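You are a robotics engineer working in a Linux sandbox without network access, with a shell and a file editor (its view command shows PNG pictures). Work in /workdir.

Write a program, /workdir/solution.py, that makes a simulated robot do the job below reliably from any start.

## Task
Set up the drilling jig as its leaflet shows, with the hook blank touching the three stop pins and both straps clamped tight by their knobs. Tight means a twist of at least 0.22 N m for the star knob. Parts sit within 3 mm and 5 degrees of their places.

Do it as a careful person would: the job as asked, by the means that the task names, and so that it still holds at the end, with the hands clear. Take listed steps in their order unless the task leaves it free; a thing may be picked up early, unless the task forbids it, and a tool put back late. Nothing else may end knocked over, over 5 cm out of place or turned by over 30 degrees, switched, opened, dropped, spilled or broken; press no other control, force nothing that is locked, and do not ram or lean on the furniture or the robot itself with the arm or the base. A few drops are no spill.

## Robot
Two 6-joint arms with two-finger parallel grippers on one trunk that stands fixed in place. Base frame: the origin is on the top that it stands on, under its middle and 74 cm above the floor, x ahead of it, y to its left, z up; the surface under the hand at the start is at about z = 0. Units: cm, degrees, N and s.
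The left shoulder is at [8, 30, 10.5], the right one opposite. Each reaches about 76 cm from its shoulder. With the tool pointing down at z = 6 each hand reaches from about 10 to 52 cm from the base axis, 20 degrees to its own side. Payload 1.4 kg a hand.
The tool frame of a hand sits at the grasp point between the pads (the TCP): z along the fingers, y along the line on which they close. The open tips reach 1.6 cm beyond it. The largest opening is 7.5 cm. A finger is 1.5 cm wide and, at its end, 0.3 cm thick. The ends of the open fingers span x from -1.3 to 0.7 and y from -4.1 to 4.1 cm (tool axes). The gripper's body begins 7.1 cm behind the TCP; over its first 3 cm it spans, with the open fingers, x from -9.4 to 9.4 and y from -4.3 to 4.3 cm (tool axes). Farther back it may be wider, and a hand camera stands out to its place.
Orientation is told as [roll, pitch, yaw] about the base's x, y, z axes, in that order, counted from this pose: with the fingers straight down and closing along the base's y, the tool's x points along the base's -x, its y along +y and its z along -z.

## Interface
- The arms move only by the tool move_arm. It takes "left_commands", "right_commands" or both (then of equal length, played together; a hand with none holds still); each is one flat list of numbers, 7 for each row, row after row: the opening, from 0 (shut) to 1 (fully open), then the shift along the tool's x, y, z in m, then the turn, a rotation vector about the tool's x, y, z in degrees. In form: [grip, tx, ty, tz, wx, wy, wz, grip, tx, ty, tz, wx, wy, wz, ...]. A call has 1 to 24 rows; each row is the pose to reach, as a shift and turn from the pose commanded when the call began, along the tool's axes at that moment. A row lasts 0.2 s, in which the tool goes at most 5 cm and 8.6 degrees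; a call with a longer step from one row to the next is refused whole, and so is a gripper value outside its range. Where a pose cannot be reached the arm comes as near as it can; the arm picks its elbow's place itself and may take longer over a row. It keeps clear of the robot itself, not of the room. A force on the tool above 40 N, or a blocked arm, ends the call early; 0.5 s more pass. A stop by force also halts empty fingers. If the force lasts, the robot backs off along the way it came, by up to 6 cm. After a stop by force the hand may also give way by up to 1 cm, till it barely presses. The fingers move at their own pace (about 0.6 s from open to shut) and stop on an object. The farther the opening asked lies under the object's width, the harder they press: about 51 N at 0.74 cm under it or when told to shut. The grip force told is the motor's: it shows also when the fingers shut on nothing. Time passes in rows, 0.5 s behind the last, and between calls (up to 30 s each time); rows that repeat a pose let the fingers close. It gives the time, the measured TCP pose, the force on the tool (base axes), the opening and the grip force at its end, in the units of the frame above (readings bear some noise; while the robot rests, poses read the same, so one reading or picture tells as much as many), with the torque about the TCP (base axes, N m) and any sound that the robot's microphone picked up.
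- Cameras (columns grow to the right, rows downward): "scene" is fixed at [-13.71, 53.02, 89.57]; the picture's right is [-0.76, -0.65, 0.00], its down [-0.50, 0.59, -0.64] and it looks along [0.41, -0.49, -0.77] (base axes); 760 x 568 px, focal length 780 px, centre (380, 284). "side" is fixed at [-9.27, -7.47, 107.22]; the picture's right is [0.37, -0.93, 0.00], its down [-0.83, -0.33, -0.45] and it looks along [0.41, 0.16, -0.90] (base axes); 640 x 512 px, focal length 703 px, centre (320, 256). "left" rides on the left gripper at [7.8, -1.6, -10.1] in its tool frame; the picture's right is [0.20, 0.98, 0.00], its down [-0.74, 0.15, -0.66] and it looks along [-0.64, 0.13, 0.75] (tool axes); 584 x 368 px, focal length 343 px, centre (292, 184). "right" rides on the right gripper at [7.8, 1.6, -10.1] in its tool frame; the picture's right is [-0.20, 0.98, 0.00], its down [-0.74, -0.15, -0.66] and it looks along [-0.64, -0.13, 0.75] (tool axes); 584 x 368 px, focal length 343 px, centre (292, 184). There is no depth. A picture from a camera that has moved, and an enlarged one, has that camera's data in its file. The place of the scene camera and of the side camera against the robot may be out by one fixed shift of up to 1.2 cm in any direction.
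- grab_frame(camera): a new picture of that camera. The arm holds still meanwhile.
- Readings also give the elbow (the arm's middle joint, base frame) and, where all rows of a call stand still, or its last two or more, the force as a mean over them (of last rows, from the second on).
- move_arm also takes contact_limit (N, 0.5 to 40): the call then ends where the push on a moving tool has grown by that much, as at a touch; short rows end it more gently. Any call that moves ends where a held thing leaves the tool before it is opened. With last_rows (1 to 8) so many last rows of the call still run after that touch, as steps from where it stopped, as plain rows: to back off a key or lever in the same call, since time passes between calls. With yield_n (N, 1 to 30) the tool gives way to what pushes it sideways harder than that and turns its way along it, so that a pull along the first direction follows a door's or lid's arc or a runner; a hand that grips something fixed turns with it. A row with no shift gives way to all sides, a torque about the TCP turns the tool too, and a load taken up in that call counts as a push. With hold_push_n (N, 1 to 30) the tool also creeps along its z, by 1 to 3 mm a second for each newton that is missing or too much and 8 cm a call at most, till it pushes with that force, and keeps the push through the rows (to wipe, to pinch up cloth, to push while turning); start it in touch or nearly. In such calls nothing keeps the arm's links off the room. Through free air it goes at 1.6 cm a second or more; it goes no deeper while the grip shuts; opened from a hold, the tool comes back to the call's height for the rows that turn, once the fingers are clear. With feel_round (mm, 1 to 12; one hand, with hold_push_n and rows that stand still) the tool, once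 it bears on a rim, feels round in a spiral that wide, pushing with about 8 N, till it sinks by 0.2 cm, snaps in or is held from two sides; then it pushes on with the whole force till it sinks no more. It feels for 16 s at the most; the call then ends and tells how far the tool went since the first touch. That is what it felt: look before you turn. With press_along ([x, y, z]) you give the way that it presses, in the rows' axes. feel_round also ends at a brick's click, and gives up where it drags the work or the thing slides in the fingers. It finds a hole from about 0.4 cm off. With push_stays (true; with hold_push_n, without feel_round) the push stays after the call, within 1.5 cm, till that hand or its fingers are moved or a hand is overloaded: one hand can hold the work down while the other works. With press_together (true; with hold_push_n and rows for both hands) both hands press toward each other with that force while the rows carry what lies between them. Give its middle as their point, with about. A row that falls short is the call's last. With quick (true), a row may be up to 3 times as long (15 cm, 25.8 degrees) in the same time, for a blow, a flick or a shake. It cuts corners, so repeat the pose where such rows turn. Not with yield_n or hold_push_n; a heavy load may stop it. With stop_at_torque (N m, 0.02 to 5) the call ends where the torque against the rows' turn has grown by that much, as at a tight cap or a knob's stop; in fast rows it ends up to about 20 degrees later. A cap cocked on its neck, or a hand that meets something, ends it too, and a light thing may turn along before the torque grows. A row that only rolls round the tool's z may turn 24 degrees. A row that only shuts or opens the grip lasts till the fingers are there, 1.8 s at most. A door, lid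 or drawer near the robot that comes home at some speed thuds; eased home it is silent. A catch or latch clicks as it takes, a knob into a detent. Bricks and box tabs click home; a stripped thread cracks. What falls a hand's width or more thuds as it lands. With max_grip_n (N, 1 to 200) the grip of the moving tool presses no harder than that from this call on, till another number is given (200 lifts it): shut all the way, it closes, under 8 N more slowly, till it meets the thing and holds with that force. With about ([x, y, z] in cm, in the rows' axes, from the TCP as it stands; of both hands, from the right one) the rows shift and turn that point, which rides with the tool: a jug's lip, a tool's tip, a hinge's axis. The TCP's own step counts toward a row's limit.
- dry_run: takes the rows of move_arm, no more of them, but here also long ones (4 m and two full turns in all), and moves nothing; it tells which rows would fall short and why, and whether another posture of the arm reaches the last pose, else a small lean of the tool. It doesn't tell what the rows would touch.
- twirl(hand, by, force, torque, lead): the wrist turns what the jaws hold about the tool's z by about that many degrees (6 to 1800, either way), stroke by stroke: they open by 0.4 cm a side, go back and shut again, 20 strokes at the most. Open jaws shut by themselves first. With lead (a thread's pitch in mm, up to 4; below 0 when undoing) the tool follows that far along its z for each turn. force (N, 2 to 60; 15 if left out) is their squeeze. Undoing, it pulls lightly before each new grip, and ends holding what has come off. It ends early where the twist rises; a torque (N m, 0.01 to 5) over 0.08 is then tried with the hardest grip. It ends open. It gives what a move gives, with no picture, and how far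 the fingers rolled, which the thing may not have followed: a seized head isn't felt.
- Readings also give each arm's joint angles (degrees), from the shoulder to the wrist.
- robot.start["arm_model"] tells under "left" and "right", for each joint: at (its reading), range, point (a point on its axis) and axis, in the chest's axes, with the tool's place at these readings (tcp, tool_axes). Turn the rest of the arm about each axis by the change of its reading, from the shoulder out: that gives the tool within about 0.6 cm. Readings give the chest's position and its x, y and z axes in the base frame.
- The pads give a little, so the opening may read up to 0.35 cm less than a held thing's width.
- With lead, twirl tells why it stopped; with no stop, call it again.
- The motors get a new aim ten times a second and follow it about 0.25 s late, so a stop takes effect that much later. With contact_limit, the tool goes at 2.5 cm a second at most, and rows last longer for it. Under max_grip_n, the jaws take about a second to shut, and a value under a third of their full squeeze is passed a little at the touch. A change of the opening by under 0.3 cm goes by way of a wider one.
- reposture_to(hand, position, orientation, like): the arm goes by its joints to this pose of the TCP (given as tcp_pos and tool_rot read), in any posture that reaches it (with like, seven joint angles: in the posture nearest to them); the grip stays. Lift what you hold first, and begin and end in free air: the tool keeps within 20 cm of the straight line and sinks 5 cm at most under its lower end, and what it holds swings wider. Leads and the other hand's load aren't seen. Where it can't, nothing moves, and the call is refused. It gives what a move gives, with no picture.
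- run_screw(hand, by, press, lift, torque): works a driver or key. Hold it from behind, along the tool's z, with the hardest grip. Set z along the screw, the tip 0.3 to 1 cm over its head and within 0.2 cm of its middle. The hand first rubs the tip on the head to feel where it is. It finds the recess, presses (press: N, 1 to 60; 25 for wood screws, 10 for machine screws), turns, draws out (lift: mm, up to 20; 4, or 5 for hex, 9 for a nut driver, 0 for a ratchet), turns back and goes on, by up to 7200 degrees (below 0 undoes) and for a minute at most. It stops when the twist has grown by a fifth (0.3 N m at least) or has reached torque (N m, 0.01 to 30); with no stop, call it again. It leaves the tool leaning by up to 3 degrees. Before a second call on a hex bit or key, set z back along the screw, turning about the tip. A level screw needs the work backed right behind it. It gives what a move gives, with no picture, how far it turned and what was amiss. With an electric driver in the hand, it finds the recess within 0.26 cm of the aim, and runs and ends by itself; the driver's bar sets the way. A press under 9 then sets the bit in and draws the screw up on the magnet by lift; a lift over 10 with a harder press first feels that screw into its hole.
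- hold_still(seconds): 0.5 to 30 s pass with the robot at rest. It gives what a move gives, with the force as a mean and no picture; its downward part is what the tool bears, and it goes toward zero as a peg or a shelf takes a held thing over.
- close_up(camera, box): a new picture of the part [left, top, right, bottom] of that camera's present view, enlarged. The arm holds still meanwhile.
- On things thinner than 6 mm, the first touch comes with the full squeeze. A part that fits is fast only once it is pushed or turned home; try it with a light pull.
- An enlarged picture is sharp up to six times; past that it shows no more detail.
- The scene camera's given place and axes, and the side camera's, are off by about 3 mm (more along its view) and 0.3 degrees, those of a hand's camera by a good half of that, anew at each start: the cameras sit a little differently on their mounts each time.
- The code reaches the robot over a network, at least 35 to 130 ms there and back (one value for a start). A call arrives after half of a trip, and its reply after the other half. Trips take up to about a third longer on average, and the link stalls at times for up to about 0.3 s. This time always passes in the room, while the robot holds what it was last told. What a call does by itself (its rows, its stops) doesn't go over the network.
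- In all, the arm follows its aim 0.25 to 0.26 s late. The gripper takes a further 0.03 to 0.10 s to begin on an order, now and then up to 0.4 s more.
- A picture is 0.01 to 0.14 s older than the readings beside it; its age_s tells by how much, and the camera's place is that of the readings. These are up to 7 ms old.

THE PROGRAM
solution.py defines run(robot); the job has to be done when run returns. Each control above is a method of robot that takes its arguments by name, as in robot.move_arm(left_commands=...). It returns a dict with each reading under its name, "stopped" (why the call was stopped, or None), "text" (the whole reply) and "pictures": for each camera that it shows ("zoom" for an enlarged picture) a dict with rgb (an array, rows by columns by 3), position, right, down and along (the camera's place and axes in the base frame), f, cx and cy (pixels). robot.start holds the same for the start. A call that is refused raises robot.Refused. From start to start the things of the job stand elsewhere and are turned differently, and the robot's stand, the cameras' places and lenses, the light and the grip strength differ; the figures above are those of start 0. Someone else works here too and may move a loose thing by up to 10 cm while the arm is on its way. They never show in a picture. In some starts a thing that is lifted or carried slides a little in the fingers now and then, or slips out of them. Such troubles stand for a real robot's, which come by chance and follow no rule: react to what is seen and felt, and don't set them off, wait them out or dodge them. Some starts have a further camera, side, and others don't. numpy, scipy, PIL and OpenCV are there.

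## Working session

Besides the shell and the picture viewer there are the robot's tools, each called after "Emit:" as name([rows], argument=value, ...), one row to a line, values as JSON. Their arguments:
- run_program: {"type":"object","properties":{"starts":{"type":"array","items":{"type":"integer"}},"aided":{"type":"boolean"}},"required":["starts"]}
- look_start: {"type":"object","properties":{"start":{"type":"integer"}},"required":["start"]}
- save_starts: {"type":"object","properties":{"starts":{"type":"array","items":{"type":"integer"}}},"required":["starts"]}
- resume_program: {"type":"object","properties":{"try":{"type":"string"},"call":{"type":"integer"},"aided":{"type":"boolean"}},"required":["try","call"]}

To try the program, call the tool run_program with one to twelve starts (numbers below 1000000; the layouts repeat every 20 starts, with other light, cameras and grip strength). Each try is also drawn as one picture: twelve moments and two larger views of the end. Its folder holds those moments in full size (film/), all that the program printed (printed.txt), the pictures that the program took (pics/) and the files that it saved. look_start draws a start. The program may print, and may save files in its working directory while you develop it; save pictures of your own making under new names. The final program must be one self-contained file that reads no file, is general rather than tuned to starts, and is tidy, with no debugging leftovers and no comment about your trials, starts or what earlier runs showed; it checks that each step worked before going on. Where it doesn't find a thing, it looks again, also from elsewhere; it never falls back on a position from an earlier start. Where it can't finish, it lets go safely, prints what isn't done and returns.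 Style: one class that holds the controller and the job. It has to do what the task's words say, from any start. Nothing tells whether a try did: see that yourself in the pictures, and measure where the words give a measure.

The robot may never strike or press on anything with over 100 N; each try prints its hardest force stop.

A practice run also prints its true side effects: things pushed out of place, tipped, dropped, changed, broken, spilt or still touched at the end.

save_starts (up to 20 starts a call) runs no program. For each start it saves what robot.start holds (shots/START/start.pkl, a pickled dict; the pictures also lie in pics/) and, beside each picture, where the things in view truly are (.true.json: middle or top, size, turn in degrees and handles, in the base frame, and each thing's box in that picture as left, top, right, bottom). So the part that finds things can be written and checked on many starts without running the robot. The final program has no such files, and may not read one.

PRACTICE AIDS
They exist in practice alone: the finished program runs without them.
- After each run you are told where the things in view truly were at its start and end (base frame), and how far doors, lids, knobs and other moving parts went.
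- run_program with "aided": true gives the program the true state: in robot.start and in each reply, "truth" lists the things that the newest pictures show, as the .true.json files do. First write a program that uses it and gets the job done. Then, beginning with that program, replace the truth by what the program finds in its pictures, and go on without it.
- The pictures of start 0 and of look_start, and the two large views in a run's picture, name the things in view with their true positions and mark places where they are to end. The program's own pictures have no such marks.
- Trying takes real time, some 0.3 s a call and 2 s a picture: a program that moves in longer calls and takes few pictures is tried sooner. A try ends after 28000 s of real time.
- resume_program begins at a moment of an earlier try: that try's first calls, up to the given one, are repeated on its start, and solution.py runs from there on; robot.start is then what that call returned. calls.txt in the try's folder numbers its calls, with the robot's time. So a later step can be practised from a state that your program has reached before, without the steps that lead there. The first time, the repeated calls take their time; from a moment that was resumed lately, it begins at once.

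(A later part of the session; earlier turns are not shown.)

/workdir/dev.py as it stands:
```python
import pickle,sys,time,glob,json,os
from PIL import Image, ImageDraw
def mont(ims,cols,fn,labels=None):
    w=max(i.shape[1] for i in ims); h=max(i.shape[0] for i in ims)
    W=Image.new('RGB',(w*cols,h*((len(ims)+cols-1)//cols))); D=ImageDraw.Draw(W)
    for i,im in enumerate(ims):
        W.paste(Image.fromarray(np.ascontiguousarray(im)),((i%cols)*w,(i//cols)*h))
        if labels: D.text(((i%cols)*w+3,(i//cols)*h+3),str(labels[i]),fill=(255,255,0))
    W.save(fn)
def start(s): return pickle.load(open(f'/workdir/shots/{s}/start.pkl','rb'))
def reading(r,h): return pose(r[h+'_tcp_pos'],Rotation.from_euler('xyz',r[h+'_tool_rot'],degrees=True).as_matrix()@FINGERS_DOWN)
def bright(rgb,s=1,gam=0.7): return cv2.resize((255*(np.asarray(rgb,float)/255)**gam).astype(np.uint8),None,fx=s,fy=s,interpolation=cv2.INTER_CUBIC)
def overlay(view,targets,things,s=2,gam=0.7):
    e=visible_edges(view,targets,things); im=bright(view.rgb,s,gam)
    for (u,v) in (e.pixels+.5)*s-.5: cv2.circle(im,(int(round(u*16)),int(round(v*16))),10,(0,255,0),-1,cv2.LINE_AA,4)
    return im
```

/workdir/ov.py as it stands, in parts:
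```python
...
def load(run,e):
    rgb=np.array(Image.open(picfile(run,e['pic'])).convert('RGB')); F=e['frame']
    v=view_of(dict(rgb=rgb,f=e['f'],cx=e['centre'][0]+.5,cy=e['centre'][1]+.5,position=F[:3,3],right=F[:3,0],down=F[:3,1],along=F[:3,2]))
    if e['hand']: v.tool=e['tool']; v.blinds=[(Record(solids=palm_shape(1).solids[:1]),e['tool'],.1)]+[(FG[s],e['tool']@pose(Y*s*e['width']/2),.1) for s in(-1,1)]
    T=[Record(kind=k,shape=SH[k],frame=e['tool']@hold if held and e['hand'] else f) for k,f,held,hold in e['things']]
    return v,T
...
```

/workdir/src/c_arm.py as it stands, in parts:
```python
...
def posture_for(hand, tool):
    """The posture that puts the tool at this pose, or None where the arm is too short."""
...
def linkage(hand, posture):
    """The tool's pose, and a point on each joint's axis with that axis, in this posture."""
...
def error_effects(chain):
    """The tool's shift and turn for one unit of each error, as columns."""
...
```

```bash
cd /workdir && cut -c1-230 runs/007_start0/printed.txt | head -150
```

```text
mount [0.18 0.17 0.06 0.10 0.29 -0.22]
mount [0.13 -0.03 -0.19 -0.22 -0.05 0.26]
3|0s  look 3 l sure 0.88/453 c0 d [-0.03 -0.16 0.19 -0.60 -0.33 0.66] 1.3s
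4|0s  look 4 r sure 0.86/637 c2 d [-0.01 0.13 0.15 1.36 2.09 -1.28] 1.5s
4|0s == pin left 0 0.0 True
7|11s  look 5 l sure 0.73/867 c2 d [-0.09 0.15 -0.09 0.02 -0.41 0.02] pin 0.64/29 [-0.01 0.03 -0.00 -0.03 -0.01 -0.00] 0.1s
9|12s  look 6 l sure 0.73/858 c2 d [0.02 0.04 0.03 0.06 -0.06 0.05] pin 0.60/32 [-0.01 0.00 0.00 -0.09 -0.02 -0.00] 0.1s
10|13s    settle 1 [-0.02 0.14 -0.20 0.30 0.45 0.18] -> [0.04 0.07 0.08 -0.21 -0.25 -0.02]
12|14s  look 7 l sure 0.76/728 c5 d [0.03 -0.07 -0.02 0.04 -0.04 -0.21] pin 0.71/38 [0.01 -0.02 0.00 0.00 -0.04 0.01] 0.1s
14|16s    settle 2 [-0.05 0.10 -0.01 0.02 0.18 0.02] -> [0.00 0.02 0.05 -0.04 -0.01 0.02]
16|17s  look 8 l sure 0.76/734 c2 d [-0.02 -0.01 0.00 0.06 -0.05 -0.08] pin 0.92/7 [-0.02 -0.01 0.00 0.09 -0.17 0.00] 0.1s
18|19s  look 9 l sure 0.74/842 c1 d [0.01 -0.05 0.00 -0.04 -0.08 -0.01] 0.1s
18|19s    held p1 0.82/21 d [0.04 -0.03 0.00 0.14 0.47 0.00] y -0.01 w 0.88
18|19s picked [-0.11 -0.01 4.07] ([26.0, 22.5, 5.7], -90.0, 1, [3.4, 7.9])
20|24s  look 10 l sure 0.82/552 c7 d [0.07 0.05 -0.55 0.50 0.17 0.07] 0.1s
20|24s    held p1 0.67/21 d [-0.02 -0.01 -0.00 0.04 -0.23 0.00] y -0.02 w 0.88
26|29s    settle 6 [-0.16 -0.12 -0.27 0.25 0.31 -0.48] -> [-0.02 0.02 0.02 -0.23 0.16 0.13]
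27|29s  look 11 l sure 0.82/545 c1 d [-0.01 -0.03 -0.05 -0.08 -0.02 -0.06] 0.1s
27|29s    held p1 0.59/20 d [-0.01 0.01 -0.00 -0.06 -0.14 -0.00] y -0.01 w 0.88
27|29s hover [0.03 -0.04 1.79 0.08 -0.29 -0.18] F [-1.4  1.8 -1.1] [-0.01  0.01  0.01] 0.88
28|30s entered [0.21 -0.25 1.56 -0.46 -0.47 -0.09] F [ 2.  -3.3  5.5] [ 0.03 -0.03 -0.02] 0.88
29|30s  look 12 l sure 0.82/542 c3 d [-0.04 -0.01 0.03 0.04 -0.11 -0.09] 0.1s
29|30s    held p1 0.67/21 d [-0.01 0.01 -0.00 -0.06 -0.09 -0.00] y -0.00 w 0.88
29|30s seen [0.19 -0.26 1.58 -0.49 -0.62 -0.15] F [ 2.  -3.3  5.5] [ 0.03 -0.03 -0.02] 0.88
   ! 30 move_arm {'hold_push_n': 10, 'press_along': [0.00889828350777033, -0.0057612700520382545, 0.9999438125804884], 'feel_round': 4} ["left joints allow a turn about the tool's z of: [110.0, -120.0]", 'the left tool went since 
30|48s felt [0.13 -0.31 1.51 -0.96 -0.19 -0.55] F [-0.8  2.4 10.5] [-0.02 -0.04  0.06] 0.88
31|48s  look 13 l sure 0.82/525 c7 d [0.06 0.05 0.07 -0.03 -0.11 0.18] 0.1s
31|48s    held p1 0.67/21 d [-0.00 -0.00 0.00 0.01 -0.01 0.00] y -0.00 w 0.88
31|48s seen [0.19 -0.27 1.56 -0.98 -0.28 -0.42] F [-0.8  2.4 10.5] [-0.02 -0.04  0.06] 0.88
35|52s  look 14 l sure 0.74/568 c5 d [0.05 -0.10 -0.11 -0.12 -0.05 0.03] pin 0.17/52 [0.18 0.10 0.01 -1.46 1.25 -0.02] 0.1s
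35|52s result [0.37 -0.17 1.57 -2.44 0.97 -0.43] ([25.8, 1.8, 3.3], -162.0, 90, [2.7, 3.9])
35|52s == pin left 0 0.0 True
38|59s  look 15 l sure 0.76/609 c3 d [-0.07 -0.07 0.07 -0.01 0.06 -0.10] pin 0.60/28 [-0.01 -0.02 0.00 0.03 -0.01 -0.00] 0.1s
40|60s  look 16 l sure 0.77/554 c2 d [-0.06 0.02 0.01 0.12 0.08 0.03] pin 0.62/32 [-0.01 0.01 -0.00 -0.06 -0.02 -0.00] 0.1s
43|63s    settle 3 [0.06 -0.02 -0.01 -0.46 -0.00 -0.69] -> [0.08 -0.05 -0.00 0.14 -0.09 0.11]
45|64s  look 17 l sure 0.77/489 c1 d [-0.03 0.02 0.04 -0.02 0.06 0.06] pin 0.74/38 [0.00 -0.01 0.00 -0.05 -0.03 -0.00] 0.1s
51|69s    settle 6 [-0.17 -0.09 0.01 0.10 0.10 0.16] -> [-0.08 -0.00 -0.06 0.10 0.18 -0.13]
53|70s  look 18 l sure 0.78/444 c1 d [0.01 0.01 -0.02 0.00 0.07 -0.04] pin 0.93/8 [0.00 -0.00 -0.00 -0.35 -0.04 0.00] 0.1s
55|72s  look 19 l sure 0.78/485 c1 d [0.01 0.06 0.02 0.03 0.03 0.09] 0.1s
55|72s    held p1 0.81/22 d [0.03 0.00 0.00 0.01 0.37 0.00] y 0.00 w 0.85
55|72s picked [0.03 0.00 4.15] ([26.1, 28.0, 5.9], -90.0, 1, [3.6, 8.1])
57|76s  look 20 l sure 0.72/858 c1 d [-0.02 0.02 0.01 0.02 0.03 0.14] 0.1s
57|76s    held p1 0.58/24 d [0.02 -0.02 -0.00 0.09 0.26 -0.00] y -0.01 w 0.85
62|81s    settle 5 [-0.09 0.14 -1.07 0.38 0.02 -0.54] -> [0.00 0.03 0.09 -0.08 -0.02 0.07]
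63|81s  look 21 l sure 0.72/821 c1 d [0.03 -0.01 -0.03 -0.01 0.05 -0.00] 0.1s
63|81s    held p1 0.65/23 d [0.00 0.01 -0.00 -0.08 0.02 0.00] y -0.01 w 0.85
63|81s hover [0.16 0.12 1.73 0.15 0.00 -0.06] F [ 1.7 -0.7 -1. ] [ 0.01 -0.03 -0.08] 0.85
64|82s entered [0.28 0.07 1.50 -0.20 -0.35 -0.07] F [ 3.1 -3.2  6.6] [ 0.01 -0.01 -0.01] 0.85
65|82s  look 22 l sure 0.72/825 c2 d [-0.04 -0.01 0.04 0.02 0.06 -0.03] 0.1s
65|82s    held p1 0.67/23 d [0.00 0.01 -0.00 -0.10 0.02 0.00] y 0.00 w 0.85
65|82s seen [0.25 0.08 1.53 -0.10 -0.37 -0.09] F [ 3.1 -3.2  6.6] [ 0.01 -0.01 -0.01] 0.85
   ! 66 move_arm {'hold_push_n': 10, 'press_along': [0.018716951292152128, -0.00623112616947497, 0.9998054054669776], 'feel_round': 4} ["left joints allow a turn about the tool's z of: [120.0, -120.0]", 'the left tool went since t
66|99s felt [0.25 0.02 1.46 -0.53 -0.09 -0.41] F [ 0.9 -0.8 13. ] [0.03 0.04 0.01] 0.85
67|99s  look 23 l sure 0.72/831 c7 d [0.01 0.06 0.07 0.03 -0.03 0.06] 0.1s
67|99s    held p1 0.66/23 d [0.00 0.00 -0.00 -0.05 0.02 0.00] y 0.01 w 0.85
67|99s seen [0.26 0.07 1.50 -0.44 -0.12 -0.36] F [ 0.9 -0.8 13. ] [0.03 0.04 0.01] 0.85
71|104s  look 24 l sure 0.69/908 c4 d [0.01 -0.02 -0.05 0.06 0.02 0.10] pin 0.14/50 [0.13 0.21 -0.00 -2.03 0.66 -0.00] 0.1s
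71|104s result [0.39 0.27 1.50 -2.47 0.54 -0.36] ([22.3, 11.7, 1.7], -175.0, 90, [1.0, 2.4])
71|104s == pin left 0 0.0 True
73|109s  look 25 l sure 0.86/456 c3 d [-0.07 -0.03 0.05 -0.11 -0.06 -0.09] pin 0.59/30 [-0.00 -0.04 -0.00 0.00 -0.01 -0.00] 0.1s
75|110s  look 26 l sure 0.84/465 c1 d [-0.04 0.01 0.02 -0.06 0.05 0.00] pin 0.64/31 [0.01 0.01 0.00 0.05 0.01 0.00] 0.1s
75|110s    settle 0 [-0.09 -0.01 -0.18 0.09 0.52 0.10] -> [-0.09 -0.01 -0.18 0.09 0.52 0.10]
77|112s  look 27 l sure 0.81/400 c2 d [-0.04 0.00 0.01 -0.10 0.06 0.01] pin 0.75/38 [-0.00 0.00 0.00 0.11 0.02 0.00] 0.1s
77|112s    settle 0 [0.06 0.03 0.05 0.23 0.21 -0.31] -> [0.06 0.03 0.05 0.23 0.21 -0.31]
79|113s  look 28 l sure 0.85/358 c2 d [0.01 0.02 0.01 -0.06 -0.04 0.07] pin 0.95/6 [-0.01 0.03 0.00 -0.11 -0.09 -0.00] 0.1s
81|115s  look 29 l sure 0.87/423 c1 d [-0.00 0.00 0.01 -0.03 -0.07 -0.04] 0.1s
81|115s    held p1 0.80/21 d [0.03 -0.03 0.00 0.24 0.39 0.00] y 0.01 w 0.88
81|115s picked [-0.15 0.01 4.02] ([25.8, 33.4, 5.6], -90.0, 1, [3.4, 7.9])
83|119s  look 30 l sure 0.68/1006 c4 d [0.03 0.09 0.00 0.01 -0.19 0.13] 0.1s
83|119s    held p1 0.73/21 d [0.02 -0.01 0.00 0.13 0.17 -0.00] y -0.00 w 0.88
85|121s    settle 2 [-0.42 -0.14 -0.76 0.46 0.06 -0.43] -> [-0.01 -0.02 -0.03 0.13 -0.10 0.08]
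86|121s  look 31 l sure 0.68/949 c1 d [0.03 0.02 -0.02 -0.03 -0.11 0.01] 0.1s
86|121s    held p1 0.67/21 d [0.00 0.00 -0.00 0.00 0.05 -0.00] y 0.00 w 0.88
86|121s hover [-0.17 -0.19 1.87 -0.12 0.08 -0.07] F [0.2 0.5 0. ] [ 0.02  0.01 -0.01] 0.88
87|123s entered [-0.02 -0.29 1.49 -0.22 -0.30 0.23] F [-0.6  1.2  3.7] [-0.08  0.02 -0.03] 0.88
88|123s  look 32 l sure 0.67/936 c1 d [-0.02 0.01 -0.00 -0.04 -0.00 -0.02] 0.1s
88|123s    held p1 0.72/21 d [0.01 -0.01 -0.00 0.06 0.07 -0.00] y -0.00 w 0.88
88|123s seen [-0.05 -0.28 1.49 -0.24 -0.19 0.22] F [-0.6  1.2  3.7] [-0.08  0.02 -0.03] 0.88
   ! 89 move_arm {'hold_push_n': 10, 'press_along': [0.015088146489588606, -0.003428925377309407, 0.9998802879876496], 'feel_round': 4} ["left joints allow a turn about the tool's z of: [130.0, -120.0]", 'the left tool went since 
89|140s felt [-0.01 -0.26 1.43 -0.47 -0.18 0.12] F [ 0.7  0.  12.2] [-0.17  0.01 -0.11] 0.88
90|140s  look 33 l sure 0.67/930 c6 d [-0.06 -0.01 0.04 -0.10 0.04 -0.16] 0.1s
90|140s    held p1 0.67/21 d [-0.01 -0.00 -0.00 0.06 -0.08 -0.00] y -0.01 w 0.88
90|140s seen [-0.05 -0.28 1.46 -0.60 -0.17 0.01] F [ 0.7  0.  12.2] [-0.17  0.01 -0.11] 0.88
94|144s  look 34 l sure 0.68/1091 c6 d [-0.04 -0.08 -0.03 -0.04 -0.06 -0.12] pin 0.45/50 [-0.05 0.27 0.00 -2.01 1.83 -0.02] 0.1s
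94|144s result [-0.10 -0.01 1.46 -2.60 1.66 0.01] ([29.8, 13.5, 3.9], -150.0, 0, [1.6, 6.1])
94|144s == blank left 0 2.1 True
96|149s  look 35 l sure 0.77/584 c4 d [-0.25 -0.19 0.01 -0.49 0.04 0.08] blank 0.91/142 [-0.01 -0.01 -0.01 0.03 0.06 0.09] 0.1s
98|150s  look 36 l sure 0.80/517 c9 d [-0.00 -0.11 0.01 0.03 -0.15 -0.29] blank 0.77/151 [-0.01 -0.04 -0.01 0.09 0.03 0.01] 0.1s
100|152s    settle 2 [0.19 -0.06 -0.14 -0.07 0.23 0.33] -> [-0.08 -0.01 -0.01 -0.16 -0.11 0.01]
102|153s  look 37 l sure 0.81/448 c4 d [0.02 0.01 -0.02 0.17 -0.12 -0.02] blank 0.74/162 [0.00 0.03 -0.02 -0.10 0.04 -0.08] 0.1s
103|154s    settle 1 [-0.10 -0.05 -0.00 -0.28 0.28 -0.06] -> [-0.05 -0.05 0.01 -0.27 0.08 -0.06]
105|156s  look 38 l sure 0.81/434 c2 d [0.00 0.01 -0.01 0.01 -0.09 0.11] blank 0.72/127 [0.05 -0.03 -0.01 0.10 0.09 0.13] 0.1s
107|157s  look 39 l sure 0.85/326 c2 d [0.02 -0.04 -0.04 -0.11 -0.05 -0.06] 0.1s
107|157s    held p1 0.75/127 d [-0.01 -0.00 0.00 -0.01 -0.00 0.05] y 0.02 w 5.46
107|157s picked [-0.20 0.02 2.01] ([34.5, 30.5, 2.8], -87.0, 1, [1.8, 3.8])
110|164s  look 40 l sure 0.65/389 c3 d [0.03 0.07 -0.03 0.17 0.03 0.25] 0.1s
110|164s    held p1 0.89/118 d [0.00 0.00 0.03 0.02 -0.04 0.03] y 0.02 w 5.46
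116|169s    settle 6 [0.06 -0.19 -0.61 0.01 0.08 -0.03] -> [-0.07 0.05 -0.15 0.04 0.11 -0.10]
117|169s  look 41 l sure 0.65/343 c3 d [-0.02 -0.08 0.02 -0.03 -0.06 -0.07] 0.1s
117|169s    held p1 0.90/127 d [0.00 0.00 0.00 -0.03 -0.05 -0.00] y 0.02 w 5.46
120|171s    settle 3 [-0.05 0.12 -0.17 0.14 0.19 -0.03] -> [0.00 0.04 -0.02 0.03 0.09 -0.03]
121|171s  look 42 l sure 0.64/346 c2 d [-0.01 -0.02 -0.00 0.06 -0.01 0.01] 0.1s
121|171s    held p1 0.90/123 d [-0.00 0.00 0.00 -0.02 -0.00 -0.01] y 0.02 w 5.46
121|171s hover [-0.00 -0.05 0.37 -0.02 -0.12 0.03] F [-1.2  1.9 -0.9] [ 0.    0.03 -0.02] 5.46
122|173s entered [0.12 -0.07 -0.05 -0.31 -0.21 0.13] F [-2.4  0.8  2.9] [0.16 0.08 0.1 ] 5.46
123|173s  look 43 l sure 0.65/324 c7 d [-0.04 -0.07 0.05 0.07 -0.05 -0.09] 0.1s
123|173s    held p1 0.90/126 d [-0.01 -0.02 -0.05 -0.06 0.55 -0.22] y 0.01 w 5.46
123|173s seen [0.08 -0.13 0.04 0.24 -0.31 0.27] F [-2.4  0.8  2.9] [0.16 0.08 0.1 ] 5.46
125|174s  look 44 l sure 0.66/326 c7 d [0.06 0.08 -0.06 0.17 0.07 0.14] 0.1s
125|174s    held p1 0.90/123 d [-0.01 0.00 0.01 0.03 -0.03 0.03] y 0.01 w 5.46
125|174s push [0.03 -0.15 0.05 0.34 -0.63 0.16] F [ 4.8 -5.1  1.8] [ 0.04  0.11 -0.02] 5.46
127|176s  look 45 l sure 0.64/338 c2 d [0.03 -0.01 -0.00 0.06 -0.00 0.04] 0.1s
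127|176s    held p1 0.90/120 d [0.00 0.01 0.04 0.06 -0.29 0.16] y 0.02 w 5.46
127|176s push [-0.04 -0.12 0.01 0.06 -0.79 -0.08] F [ 2.4 -2.4 -0.2] [-0.01  0.09 -0.01] 5.46
129|177s  look 46 l sure 0.63/357 c16 d [-0.13 -0.13 -0.00 0.02 0.09 -0.13] 0.1s
129|177s    held p1 0.89/115 d [0.00 0.00 0.00 -0.02 -0.04 0.02] y 0.02 w 5.46
129|177s push [-0.06 0.04 0.01 -0.01 -0.86 -0.48] F [ 2.5 -4.4  0.6] [0.02 0.07 0.09] 5.46
131|179s  look 47 l sure 0.63/363 c3 d [-0.03 -0.01 -0.00 0.05 0.05 -0.05] 0.1s
131|179s    held p1 0.89/113 d [0.00 0.00 -0.00 -0.02 -0.00 -0.01] y 0.02 w 5.46
131|179s push [-0.09 0.08 0.01 0.01 -0.96 -0.40] F [ 2.1 -4.8  0.5] [0.06 0.1  0.03] 5.46
135|182s  look 48 l sure 0.69/651 c2 d [-0.02 -0.03 -0.01 -0.00 -0.01 0.01] blank 0.86/137 [-0.05 -0.17 -0.02 -0.65 1.11 -0.13] 0.1s
135|182s result [-0.13 -0.09 -0.01 -0.64 0.15 -0.53] ([29.9, 3.9, 3.8], -91.0, 0, [2.8, 4.7])
135|182s == template left 0 3.0 True
138|189s  look 49 l sure 0.82/321 c2 d [-0.01 -0.09 -0.03 -0.09 0.04 -0.14] template 0.94/238 [0.01 -0.04 0.01 0.32 -0.02 0.02] 0.1s
140|191s  look 50 l sure 0.90/313 c1 d [0.03 -0.00 0.03 -0.01 -0.08 0.01] template 0.91/273 [-0.00 -0.02 0.00 -0.06 0.12 -0.06] 0.1s
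142|193s    settle 2 [0.25 -0.05 0.15 -0.21 -0.03 -0.09] -> [-0.06 0.06 -0.06 -0.12 0.05 0.11]
144|194s  look 51 l sure 0.90/302 c1 d [-0.01 0.03 -0.05 0.08 0.05 0.02] template 0.91/283 [-0.01 0.09 -0.00 -0.08 0.04 0.13] 0.1s
150|199s    settle 6 [-0.23 0.02 -0.00 0.04 0.32 0.13] -> [0.03 -0.11 0.06 -0.05 -0.18 -0.20]
152|200s  look 52 l sure 0.88/276 c1 d [-0.01 0.05 -0.03 0.07 0.04 0.06] template 0.89/257 [-0.00 -0.07 0.00 0.05 -0.31 -0.07] 0.1s
154|202s  look 53 l sure 0.83/37 c0 d [-0.00 0.01 0.01 0.01 -0.00 0.00] 0.0s
154|202s    held p1 0.86/254 d [-0.00 -0.00 0.01 0.19 0.02 0.05] y 0.01 w 5.75
154|202s picked [-0.32 0.01 1.44] ([44.4, 30.5, 3.4], -90.0, 1, [3.1, 3.8])
156|207s  look 54 l sure 0.73/446 c1 d [0.05 0.03 0.02 -0.01 -0.02 0.20] 0.1s
156|207s    held p1 0.83/256 d [-0.02 0.00 0.03 -0.10 -0.19 0.05] y 0.01 w 5.75
160|210s    settle 4 [-0.08 0.21 -0.74 0.25 0.49 0.10] -> [-0.01 -0.03 0.04 -0.05 -0.02 -0.10]
161|210s  look 55 l sure 0.70/463 c17 d [-0.14 -0.14 -0.02 -0.13 0.13 -0.30] 0.1s
161|210s    held p1 0.85/241 d [-0.00 0.00 0.01 0.11 0.06 -0.04] y 0.02 w 5.75
163|212s    settle 2 [0.11 0.09 0.07 0.00 -0.25 0.10] -> [0.01 -0.02 0.03 -0.10 -0.14 -0.01]
164|212s  look 56 l sure 0.70/500 c3 d [0.05 0.03 -0.02 0.06 -0.10 0.13] 0.1s
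164|212s    held p1 0.86/236 d [-0.00 -0.00 0.00 -0.00 0.05 -0.02] y 0.01 w 5.75
169|217s    settle 5 [-0.03 -0.05 0.04 -0.18 -0.08 -0.12] -> [0.01 0.03 0.01 -0.10 -0.07 0.08]
170|217s  look 57 l sure 0.70/496 c4 d [0.08 0.05 -0.02 0.01 -0.12 0.13] 0.1s
170|217s    held p1 0.86/235 d [0.00 0.00 -0.00 -0.01 -0.01 -0.01] y 0.01 w 5.75
171|218s    settle 1 [-0.06 -0.01 0.02 -0.13 0.03 -0.03] -> [-0.05 -0.00 0.01 -0.03 0.13 -0.03]
171|218s hover [0.05 0.00 1.44 0.03 -0.13 0.03] F [ 1.1 -1.8 -0.1] [-0.03 -0.01  0.  ] 5.75
172|219s entered [-0.02 0.05 0.64 0.06 -0.01 0.03] F [ 1.7 -2.6  1.2] [ 0.03 -0.01 -0.06] 5.75
173|219s  look 58 l sure 0.70/490 c3 d [0.01 0.05 0.03 0.12 -0.04 0.03] 0.1s
173|219s    held p1 0.85/233 d [0.01 -0.00 -0.00 -0.03 -0.04 0.02] y 0.01 w 5.75
173|219s seen [-0.02 0.10 0.66 0.10 -0.05 0.03] F [ 1.7 -2.6  1.2] [ 0.03 -0.01 -0.06] 5.75
174|221s down [0.10 0.00 0.27 -0.21 -0.45 0.02] F [ 2.2 -2.5  4.8] [ 0.   -0.09 -0.02] 5.75
```

```bash
cd /workdir && grep '!' runs/007_start0/printed.txt | cut -c130-700; python3 ov.py 007_start0 11 12 31 34
```

```text
d': 4} ["left joints allow a turn about the tool's z of: [110.0, -120.0]", 'the left tool went since the first touch: [0.04, 0.04, 0.0]'] None
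': 4} ["left joints allow a turn about the tool's z of: [120.0, -120.0]", 'the left tool went since the first touch: [0.03, 0.04, 0.0]'] None
d': 4} ["left joints allow a turn about the tool's z of: [130.0, -120.0]", 'the left tool went since the first touch: [-0.02, 0.02, -0.01]'] NoneTraceback (most recent call last):
  File "/workdir/ov.py", line 16, in <module>
    if E and not raw: v,T=load(run,E[-1]); ims.append(overlay(v,T,T,sc))
                          ~~~~^^^^^^^^^^^
  File "/workdir/ov.py", line 6, in load
    rgb=np.array(Image.open(picfile(run,e['pic'])).convert('RGB')); F=e['frame']
                            ~~~~~~~^^^^^^^^^^^^^^
  File "/workdir/ov.py", line 4, in picfile
    def picfile(run,n): return glob.glob(f'/workdir/runs/{run}/pics/{n:03d}_*.png')[0]
                               ~~~~~~~~~~~~~~~~~~~~~~~~~~~~~~~~~~~~~~~~~~~~~~~~~~~~^^^
IndexError: list index out of range
```

View /workdir/tmp/a.png

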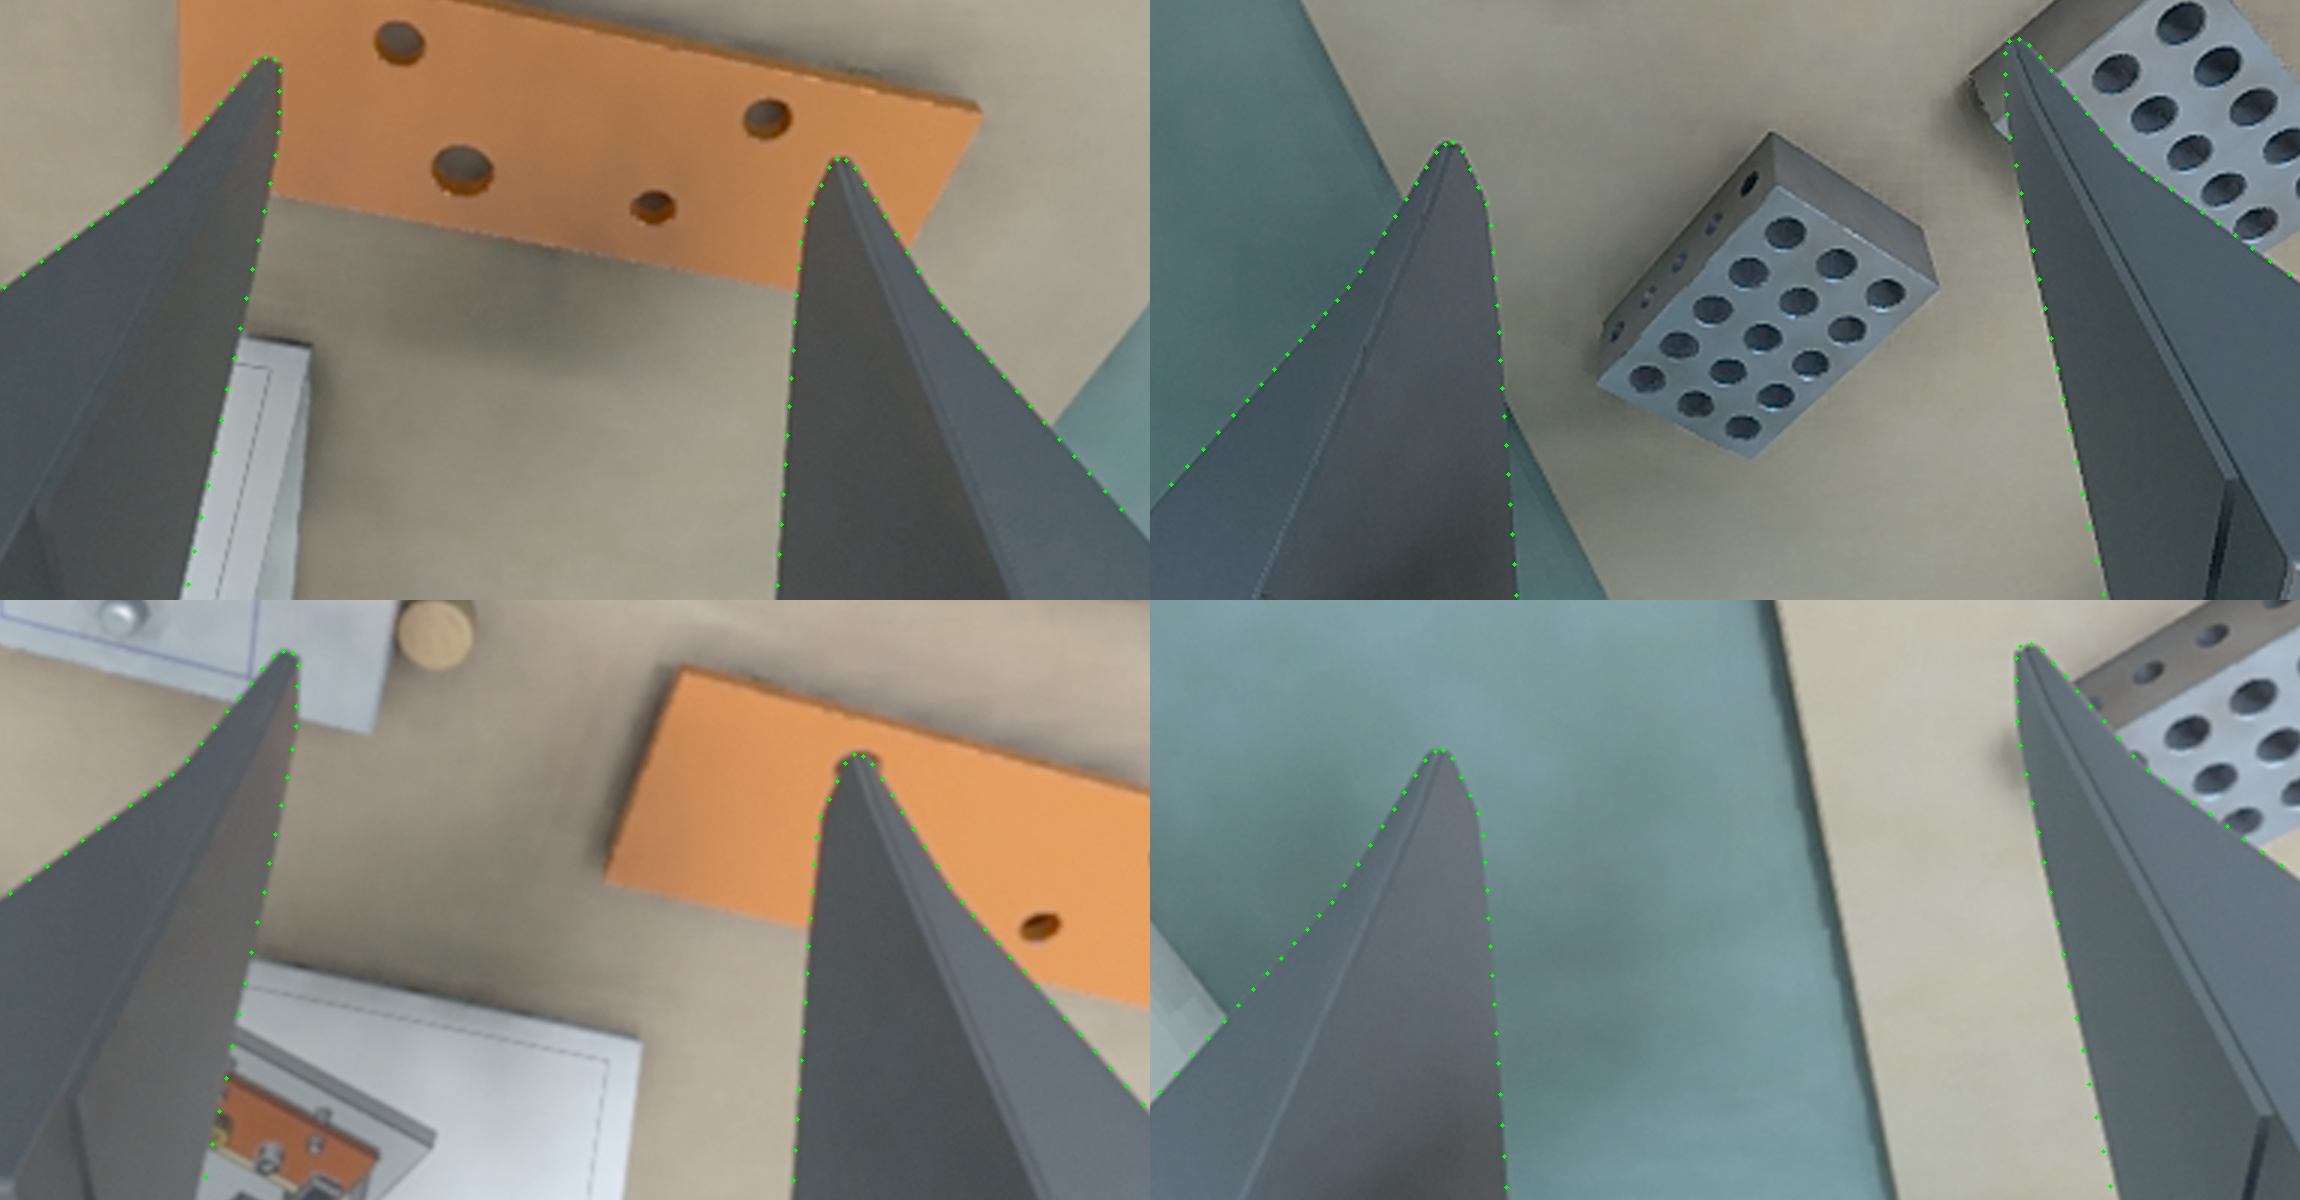

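```bash
cd /workdir && ls runs/007_start0 runs/007_start0/pics | tr '\n' ' '; head -30 runs/007_start0/calls.txt | cut -c1-200
```

```text
runs/007_start0: calls.txt film film.png log.pkl pics printed.txt solution.py  runs/007_start0/pics: 000_left.json 000_left.png 000_right.json 000_right.png 000_scene.json 000_scene.png 000_side.json 000_side.png 001_left.json 001_left.png 002_right.json 002_right.png 003_left.json 003_left.png 004_right.json 004_right.png 008_left.json 008_left.png 010_left.json 010_left.png 014_left.json 014_left.png 018_left.json 018_left.png 021_left.json 021_left.png 024_left.json 024_left.png 032_left.json 032_left.png 034_left.json 034_left.png 037_left.json 037_left.png 041_left.json 041_left.png 045_left.json 045_left.png 047_left.json 047_left.png 053_left.json 053_left.png 062_left.json 062_left.png 064_left.json 064_left.png 067_left.json 067_left.png 073_left.json 073_left.png 076_left.json 076_left.png 079_left.json 079_left.png 083_left.json 083_left.png 086_left.json 086_left.png 088_left.json 088_left.png 090_left.json 090_left.png 092_left.json 092_left.png 094_left.json 094_left.png 097_left.json 097_left.png 100_left.json 100_left.png 102_left.json 102_left.png 105_left.json 105_left.png 109_left.json 109_left.png 112_left.json 112_left.png 114_left.json 114_left.png 118_left.json 118_left.png 121_left.json 121_left.png 124_left.json 124_left.png 127_left.json 127_left.png 135_left.json 135_left.png 139_left.json 139_left.png 141_left.json 141_left.png 144_left.json 144_left.png 146_left.json 146_left.png 148_left.json 148_left.png 150_left.json 150_left.png 154_left.json 154_left.png 158_left.json 158_left.png 160_left.json 160_left.png 164_left.json 164_left.png 173_left.json 173_left.png 175_left.json 175_left.png 177_left.json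 177_left.png 183_left.json 183_left.png 186_left.json 186_left.png 192_left.json 192_left.png 195_left.json 195_left.png 198_left.json 198_left.png 202_left.json 202_left.png 1 0.5 s grab_frame
2 0.6 s grab_frame
3 0.8 s grab_frame
4 2.2 s grab_frame
5 7.6 s move_arm
6 11.0 s move_arm
7 11.1 s grab_frame
8 12.3 s move_arm
9 12.4 s grab_frame
10 13.3 s move_arm
11 14.5 s move_arm
12 14.6 s grab_frame
13 15.5 s move_arm
14 16.3 s move_arm
15 17.3 s move_arm
16 17.4 s grab_frame
17 18.7 s move_arm
18 18.8 s grab_frame
19 23.8 s move_arm
20 23.9 s grab_frame
21 24.8 s move_arm
22 25.6 s move_arm
23 26.4 s move_arm
24 27.2 s move_arm
25 28.0 s move_arm
26 28.8 s move_arm
27 28.9 s grab_frame
28 30.4 s move_arm
29 30.5 s grab_frame
30 47.6 s move_arm
```

```bash
cd /workdir && python3 - <<'E'
s=open('ov.py').read()
s=s.replace("return glob.glob(f'/workdir/runs/{run}/pics/{n:03d}_*.png')[0]","return sorted((f for f in glob.glob(f'/workdir/runs/{run}/pics/*.png') if not os.path.basename(f).startswith('000_')),key=lambda f:int(os.path.basename(f).split('_')[0]))[n-1]")
open('ov.py','w').write(s)
E
ls runs/007_start0/pics/*.png | wc -l; python3 ov.py 007_start0 11 12 31 34
```

```text
64
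```

View /workdir/tmp/a.png

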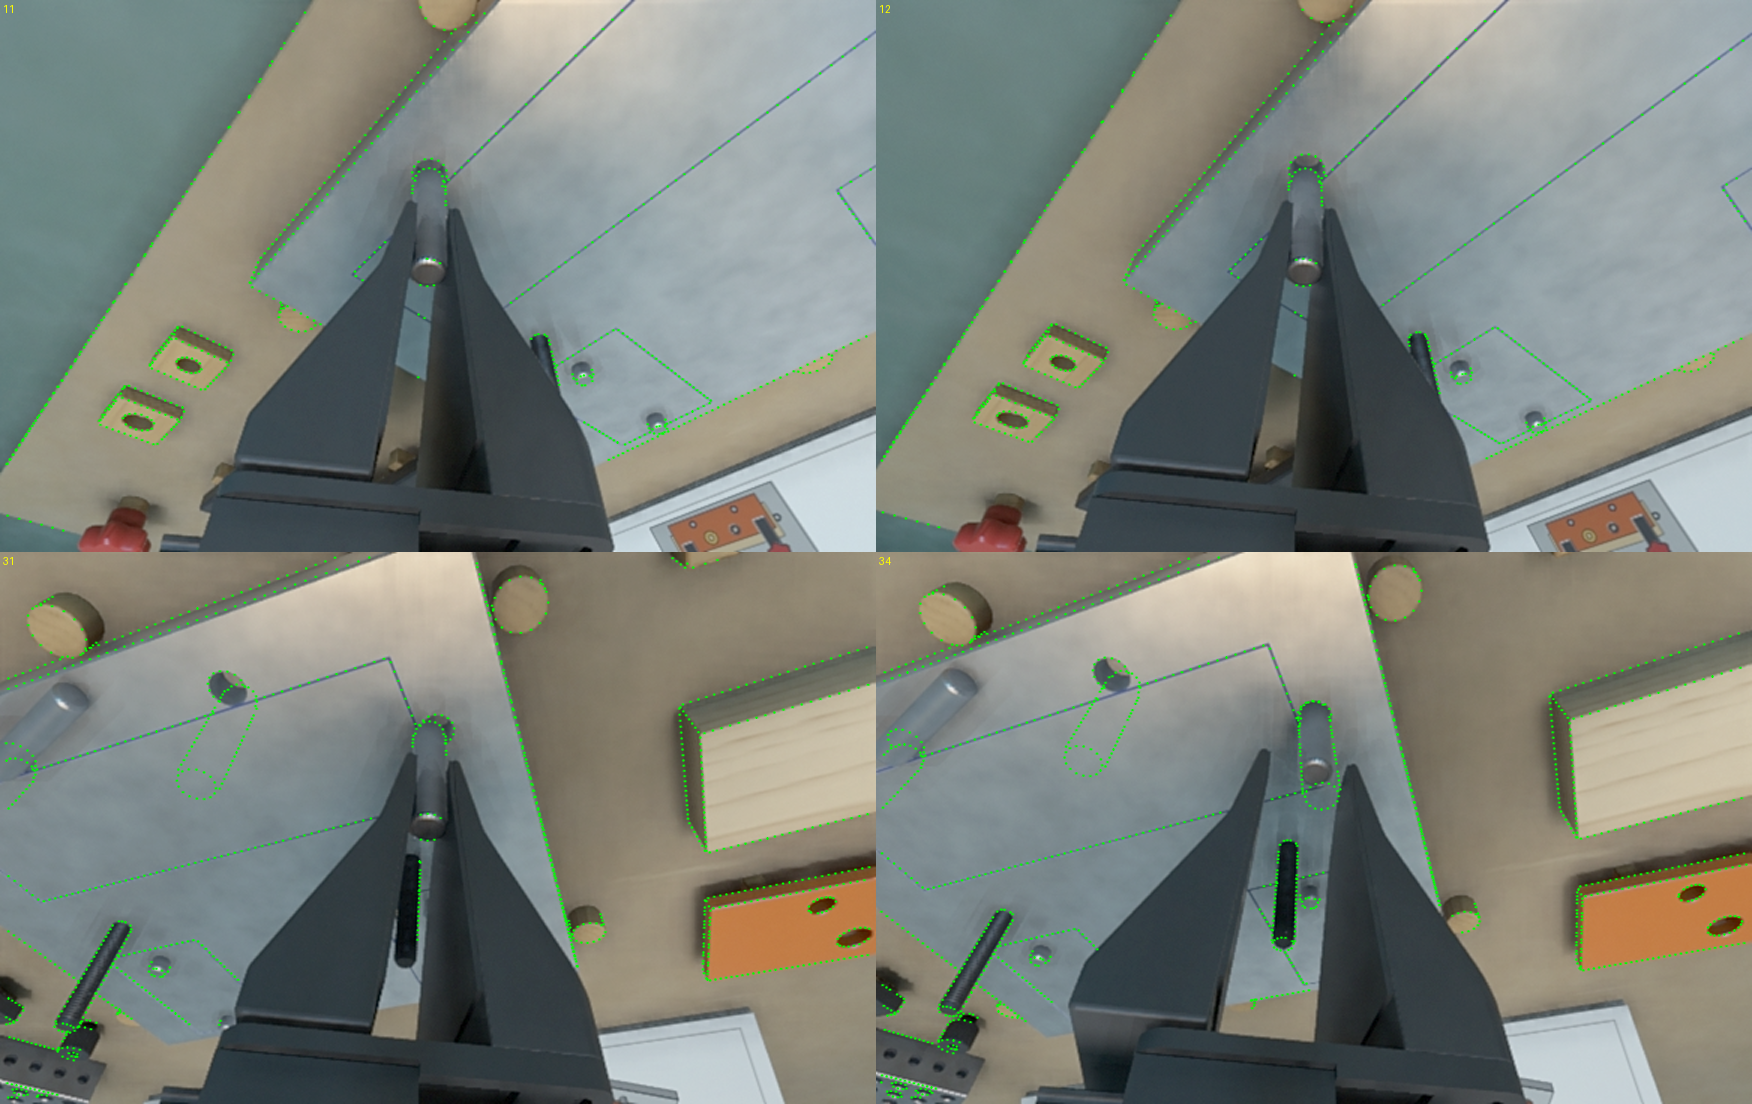

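```bash
cd /workdir && cat > t4.py <<'E'
import glob
exec(''.join(open(f).read() for f in sorted(glob.glob('src/*.py'))+['dev.py']))
from scipy.optimize import least_squares
for s in (0,3,4):
  L=pickle.load(open(f'runs/006_start{s}/log.pkl','rb'))
  for k in (0,1):
    RES={}
    for h in ('left','right'):
        E=[e for e in L if e[0] in('sweep%d'%k,'rand%d'%k)]; c=np.array([e[1][h] for e in E]); q=np.array([posture_for(h,reading(e[2],h)) for e in E])
        out=[];res=[]
        for j in range(6):
            def pred(p):
                d=c[1:,j]+p[1]-q[:-1,j]; return q[:-1,j]+np.sign(d)*np.maximum(np.abs(d)-p[0],0)+p[2]*np.clip(d,-p[0],p[0])-q[1:,j]
            r=least_squares(pred,[.3,0,0.1]); out.append(r.x); res.append(pred(r.x))
        res=np.array(res).T; RES[h]=res; ch=linkage(h,c[0]); J=error_effects(ch)[:,:6]; X_=res@J.T
        print(s,k,h,'band',np.array(out)[:,0].round(2),'leak',np.array(out)[:,2].round(2),'res sweep',res[:50].std(0).round(2),'rand',res[51:].std(0).round(2),'xyz',X_[:50,:3].std(0).round(2),X_[51:,:3].std(0).round(2))
    print('   corr L/R',[round(np.corrcoef(RES['left'][:,j],RES['right'][:,j])[0,1],2) for j in range(6)],'lag1',[round(np.corrcoef(res[1:50,j],res[:49,j])[0,1],2) for j in range(6)])
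print(np.corrcoef(res.T).round(1))
E
python3 t4.py | sed 's/np.float64//g'
```

```text
0 0 left band [0.45 0.45 0.47 0.2  0.48 0.48] leak [ 0.57  0.11  0.24 -0.37  0.16  0.4 ] res sweep [0.1  0.1  0.12 0.13 0.12 0.1 ] rand [0.16 0.1  0.15 0.17 0.14 0.16] xyz [0.05 0.04 0.04] [0.08 0.08 0.06]
0 0 right band [0.44 0.6  0.54 0.35 0.42 0.51] leak [0.43 0.22 0.3  0.21 0.15 0.41] res sweep [0.1  0.12 0.12 0.14 0.12 0.13] rand [0.23 0.11 0.15 0.24 0.12 0.22] xyz [0.06 0.05 0.04] [0.1  0.11 0.07]
   corr L/R [(-0.24), (0.02), (-0.09), (-0.03), (-0.11), (-0.05)] lag1 [(0.04), (-0.11), (-0.04), (0.14), (-0.15), (-0.1)]
0 1 left band [0.31 1.01 0.71 0.41 0.37 0.34] leak [0.4  0.17 0.6  0.33 0.09 0.17] res sweep [0.08 0.12 0.24 0.2  0.12 0.11] rand [0.12 0.17 0.38 0.24 0.11 0.13] xyz [0.07 0.05 0.07] [0.12 0.08 0.13]
0 1 right band [0.5  0.9  1.68 0.58 0.39 0.65] leak [0.45 0.11 0.45 0.48 0.1  0.38] res sweep [0.09 0.13 0.24 0.22 0.11 0.11] rand [0.1  0.13 0.39 0.29 0.11 0.14] xyz [0.07 0.07 0.07] [0.12 0.06 0.17]
   corr L/R [(-0.0), (-0.12), (0.05), (-0.03), (0.16), (0.17)] lag1 [(-0.03), (0.09), (0.33), (0.09), (-0.03), (0.17)]
3 0 left band [0.52 0.49 0.49 0.32 0.48 0.32] leak [0.55 0.12 0.3  0.22 0.19 0.23] res sweep [0.09 0.08 0.09 0.1  0.15 0.11] rand [0.09 0.12 0.14 0.12 0.15 0.13] xyz [0.04 0.05 0.03] [0.07 0.05 0.05]
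3 0 right band [0.47 0.43 0.4  0.36 0.39 0.32] leak [0.59 0.02 0.05 0.19 0.14 0.2 ] res sweep [0.09 0.09 0.09 0.13 0.14 0.11] rand [0.11 0.12 0.14 0.12 0.12 0.12] xyz [0.06 0.03 0.04] [0.06 0.05 0.06]
   corr L/R [(0.02), (-0.03), (0.18), (0.11), (0.17), (-0.13)] lag1 [(-0.21), (-0.03), (0.14), (0.03), (0.14), (0.0)]
3 1 left band [0.42 0.86 0.55 0.23 0.48 0.45] leak [0.49 0.07 0.35 0.31 0.21 0.37] res sweep [0.06 0.1  0.17 0.17 0.13 0.1 ] rand [0.07 0.13 0.26 0.19 0.15 0.12] xyz [0.06 0.05 0.05] [0.08 0.05 0.09]
3 1 right band [0.51 0.9  0.78 0.45 0.35 0.42] leak [0.49 0.18 0.66 0.29 0.12 0.27] res sweep [0.05 0.11 0.19 0.2  0.11 0.09] rand [0.07 0.11 0.24 0.23 0.11 0.1 ] xyz [0.07 0.04 0.05] [0.08 0.05 0.08]
   corr L/R [(-0.04), (-0.11), (0.1), (-0.0), (-0.08), (-0.05)] lag1 [(-0.02), (-0.11), (0.04), (-0.01), (0.02), (0.05)]
4 0 left band [0.53 0.47 0.6  0.38 0.34 0.47] leak [0.48 0.11 0.26 0.24 0.14 0.35] res sweep [0.1  0.11 0.1  0.13 0.13 0.09] rand [0.08 0.13 0.15 0.15 0.12 0.11] xyz [0.05 0.05 0.03] [0.08 0.04 0.06]
4 0 right band [0.54 0.65 0.53 0.27 0.42 0.3 ] leak [0.54 0.27 0.23 0.13 0.16 0.1 ] res sweep [0.09 0.11 0.11 0.12 0.13 0.1 ] rand [0.09 0.11 0.11 0.13 0.14 0.09] xyz [0.05 0.04 0.03] [0.06 0.06 0.06]
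   corr L/R [(0.09), (0.19), (0.14), (0.06), (0.11), (-0.09)] lag1 [(-0.01), (-0.21), (-0.05), (0.05), (0.07), (0.16)]
4 1 left band [0.63 0.73 0.82 0.21 0.36 0.45] leak [ 0.49  0.02  0.59 -0.15  0.11  0.28] res sweep [0.06 0.12 0.18 0.17 0.12 0.09] rand [0.09 0.11 0.22 0.22 0.12 0.11] xyz [0.06 0.05 0.05] [0.05 0.05 0.09]
4 1 right band [0.47 0.9  0.49 0.21 0.41 0.36] leak [0.48 0.16 0.36 0.24 0.08 0.17] res sweep [0.06 0.1  0.15 0.18 0.11 0.11] rand [0.07 0.12 0.21 0.2  0.13 0.1 ] xyz [0.07 0.05 0.04] [0.07 0.05 0.07]
   corr L/R [(0.19), (0.07), (0.05), (0.07), (0.17), (0.24)] lag1 [(0.08), (0.18), (0.19), (0.18), (0.41), (-0.03)]
[[ 1.  -0.2  0.4 -0.2 -0.2  0.2]
 [-0.2  1.  -0.7  0.4 -0.   0.1]
 [ 0.4 -0.7  1.  -0.6 -0.2 -0.1]
 [-0.2  0.4 -0.6  1.   0.2  0.3]
 [-0.2 -0.  -0.2  0.2  1.  -0.1]
 [ 0.2  0.1 -0.1  0.3 -0.1  1. ]]
```

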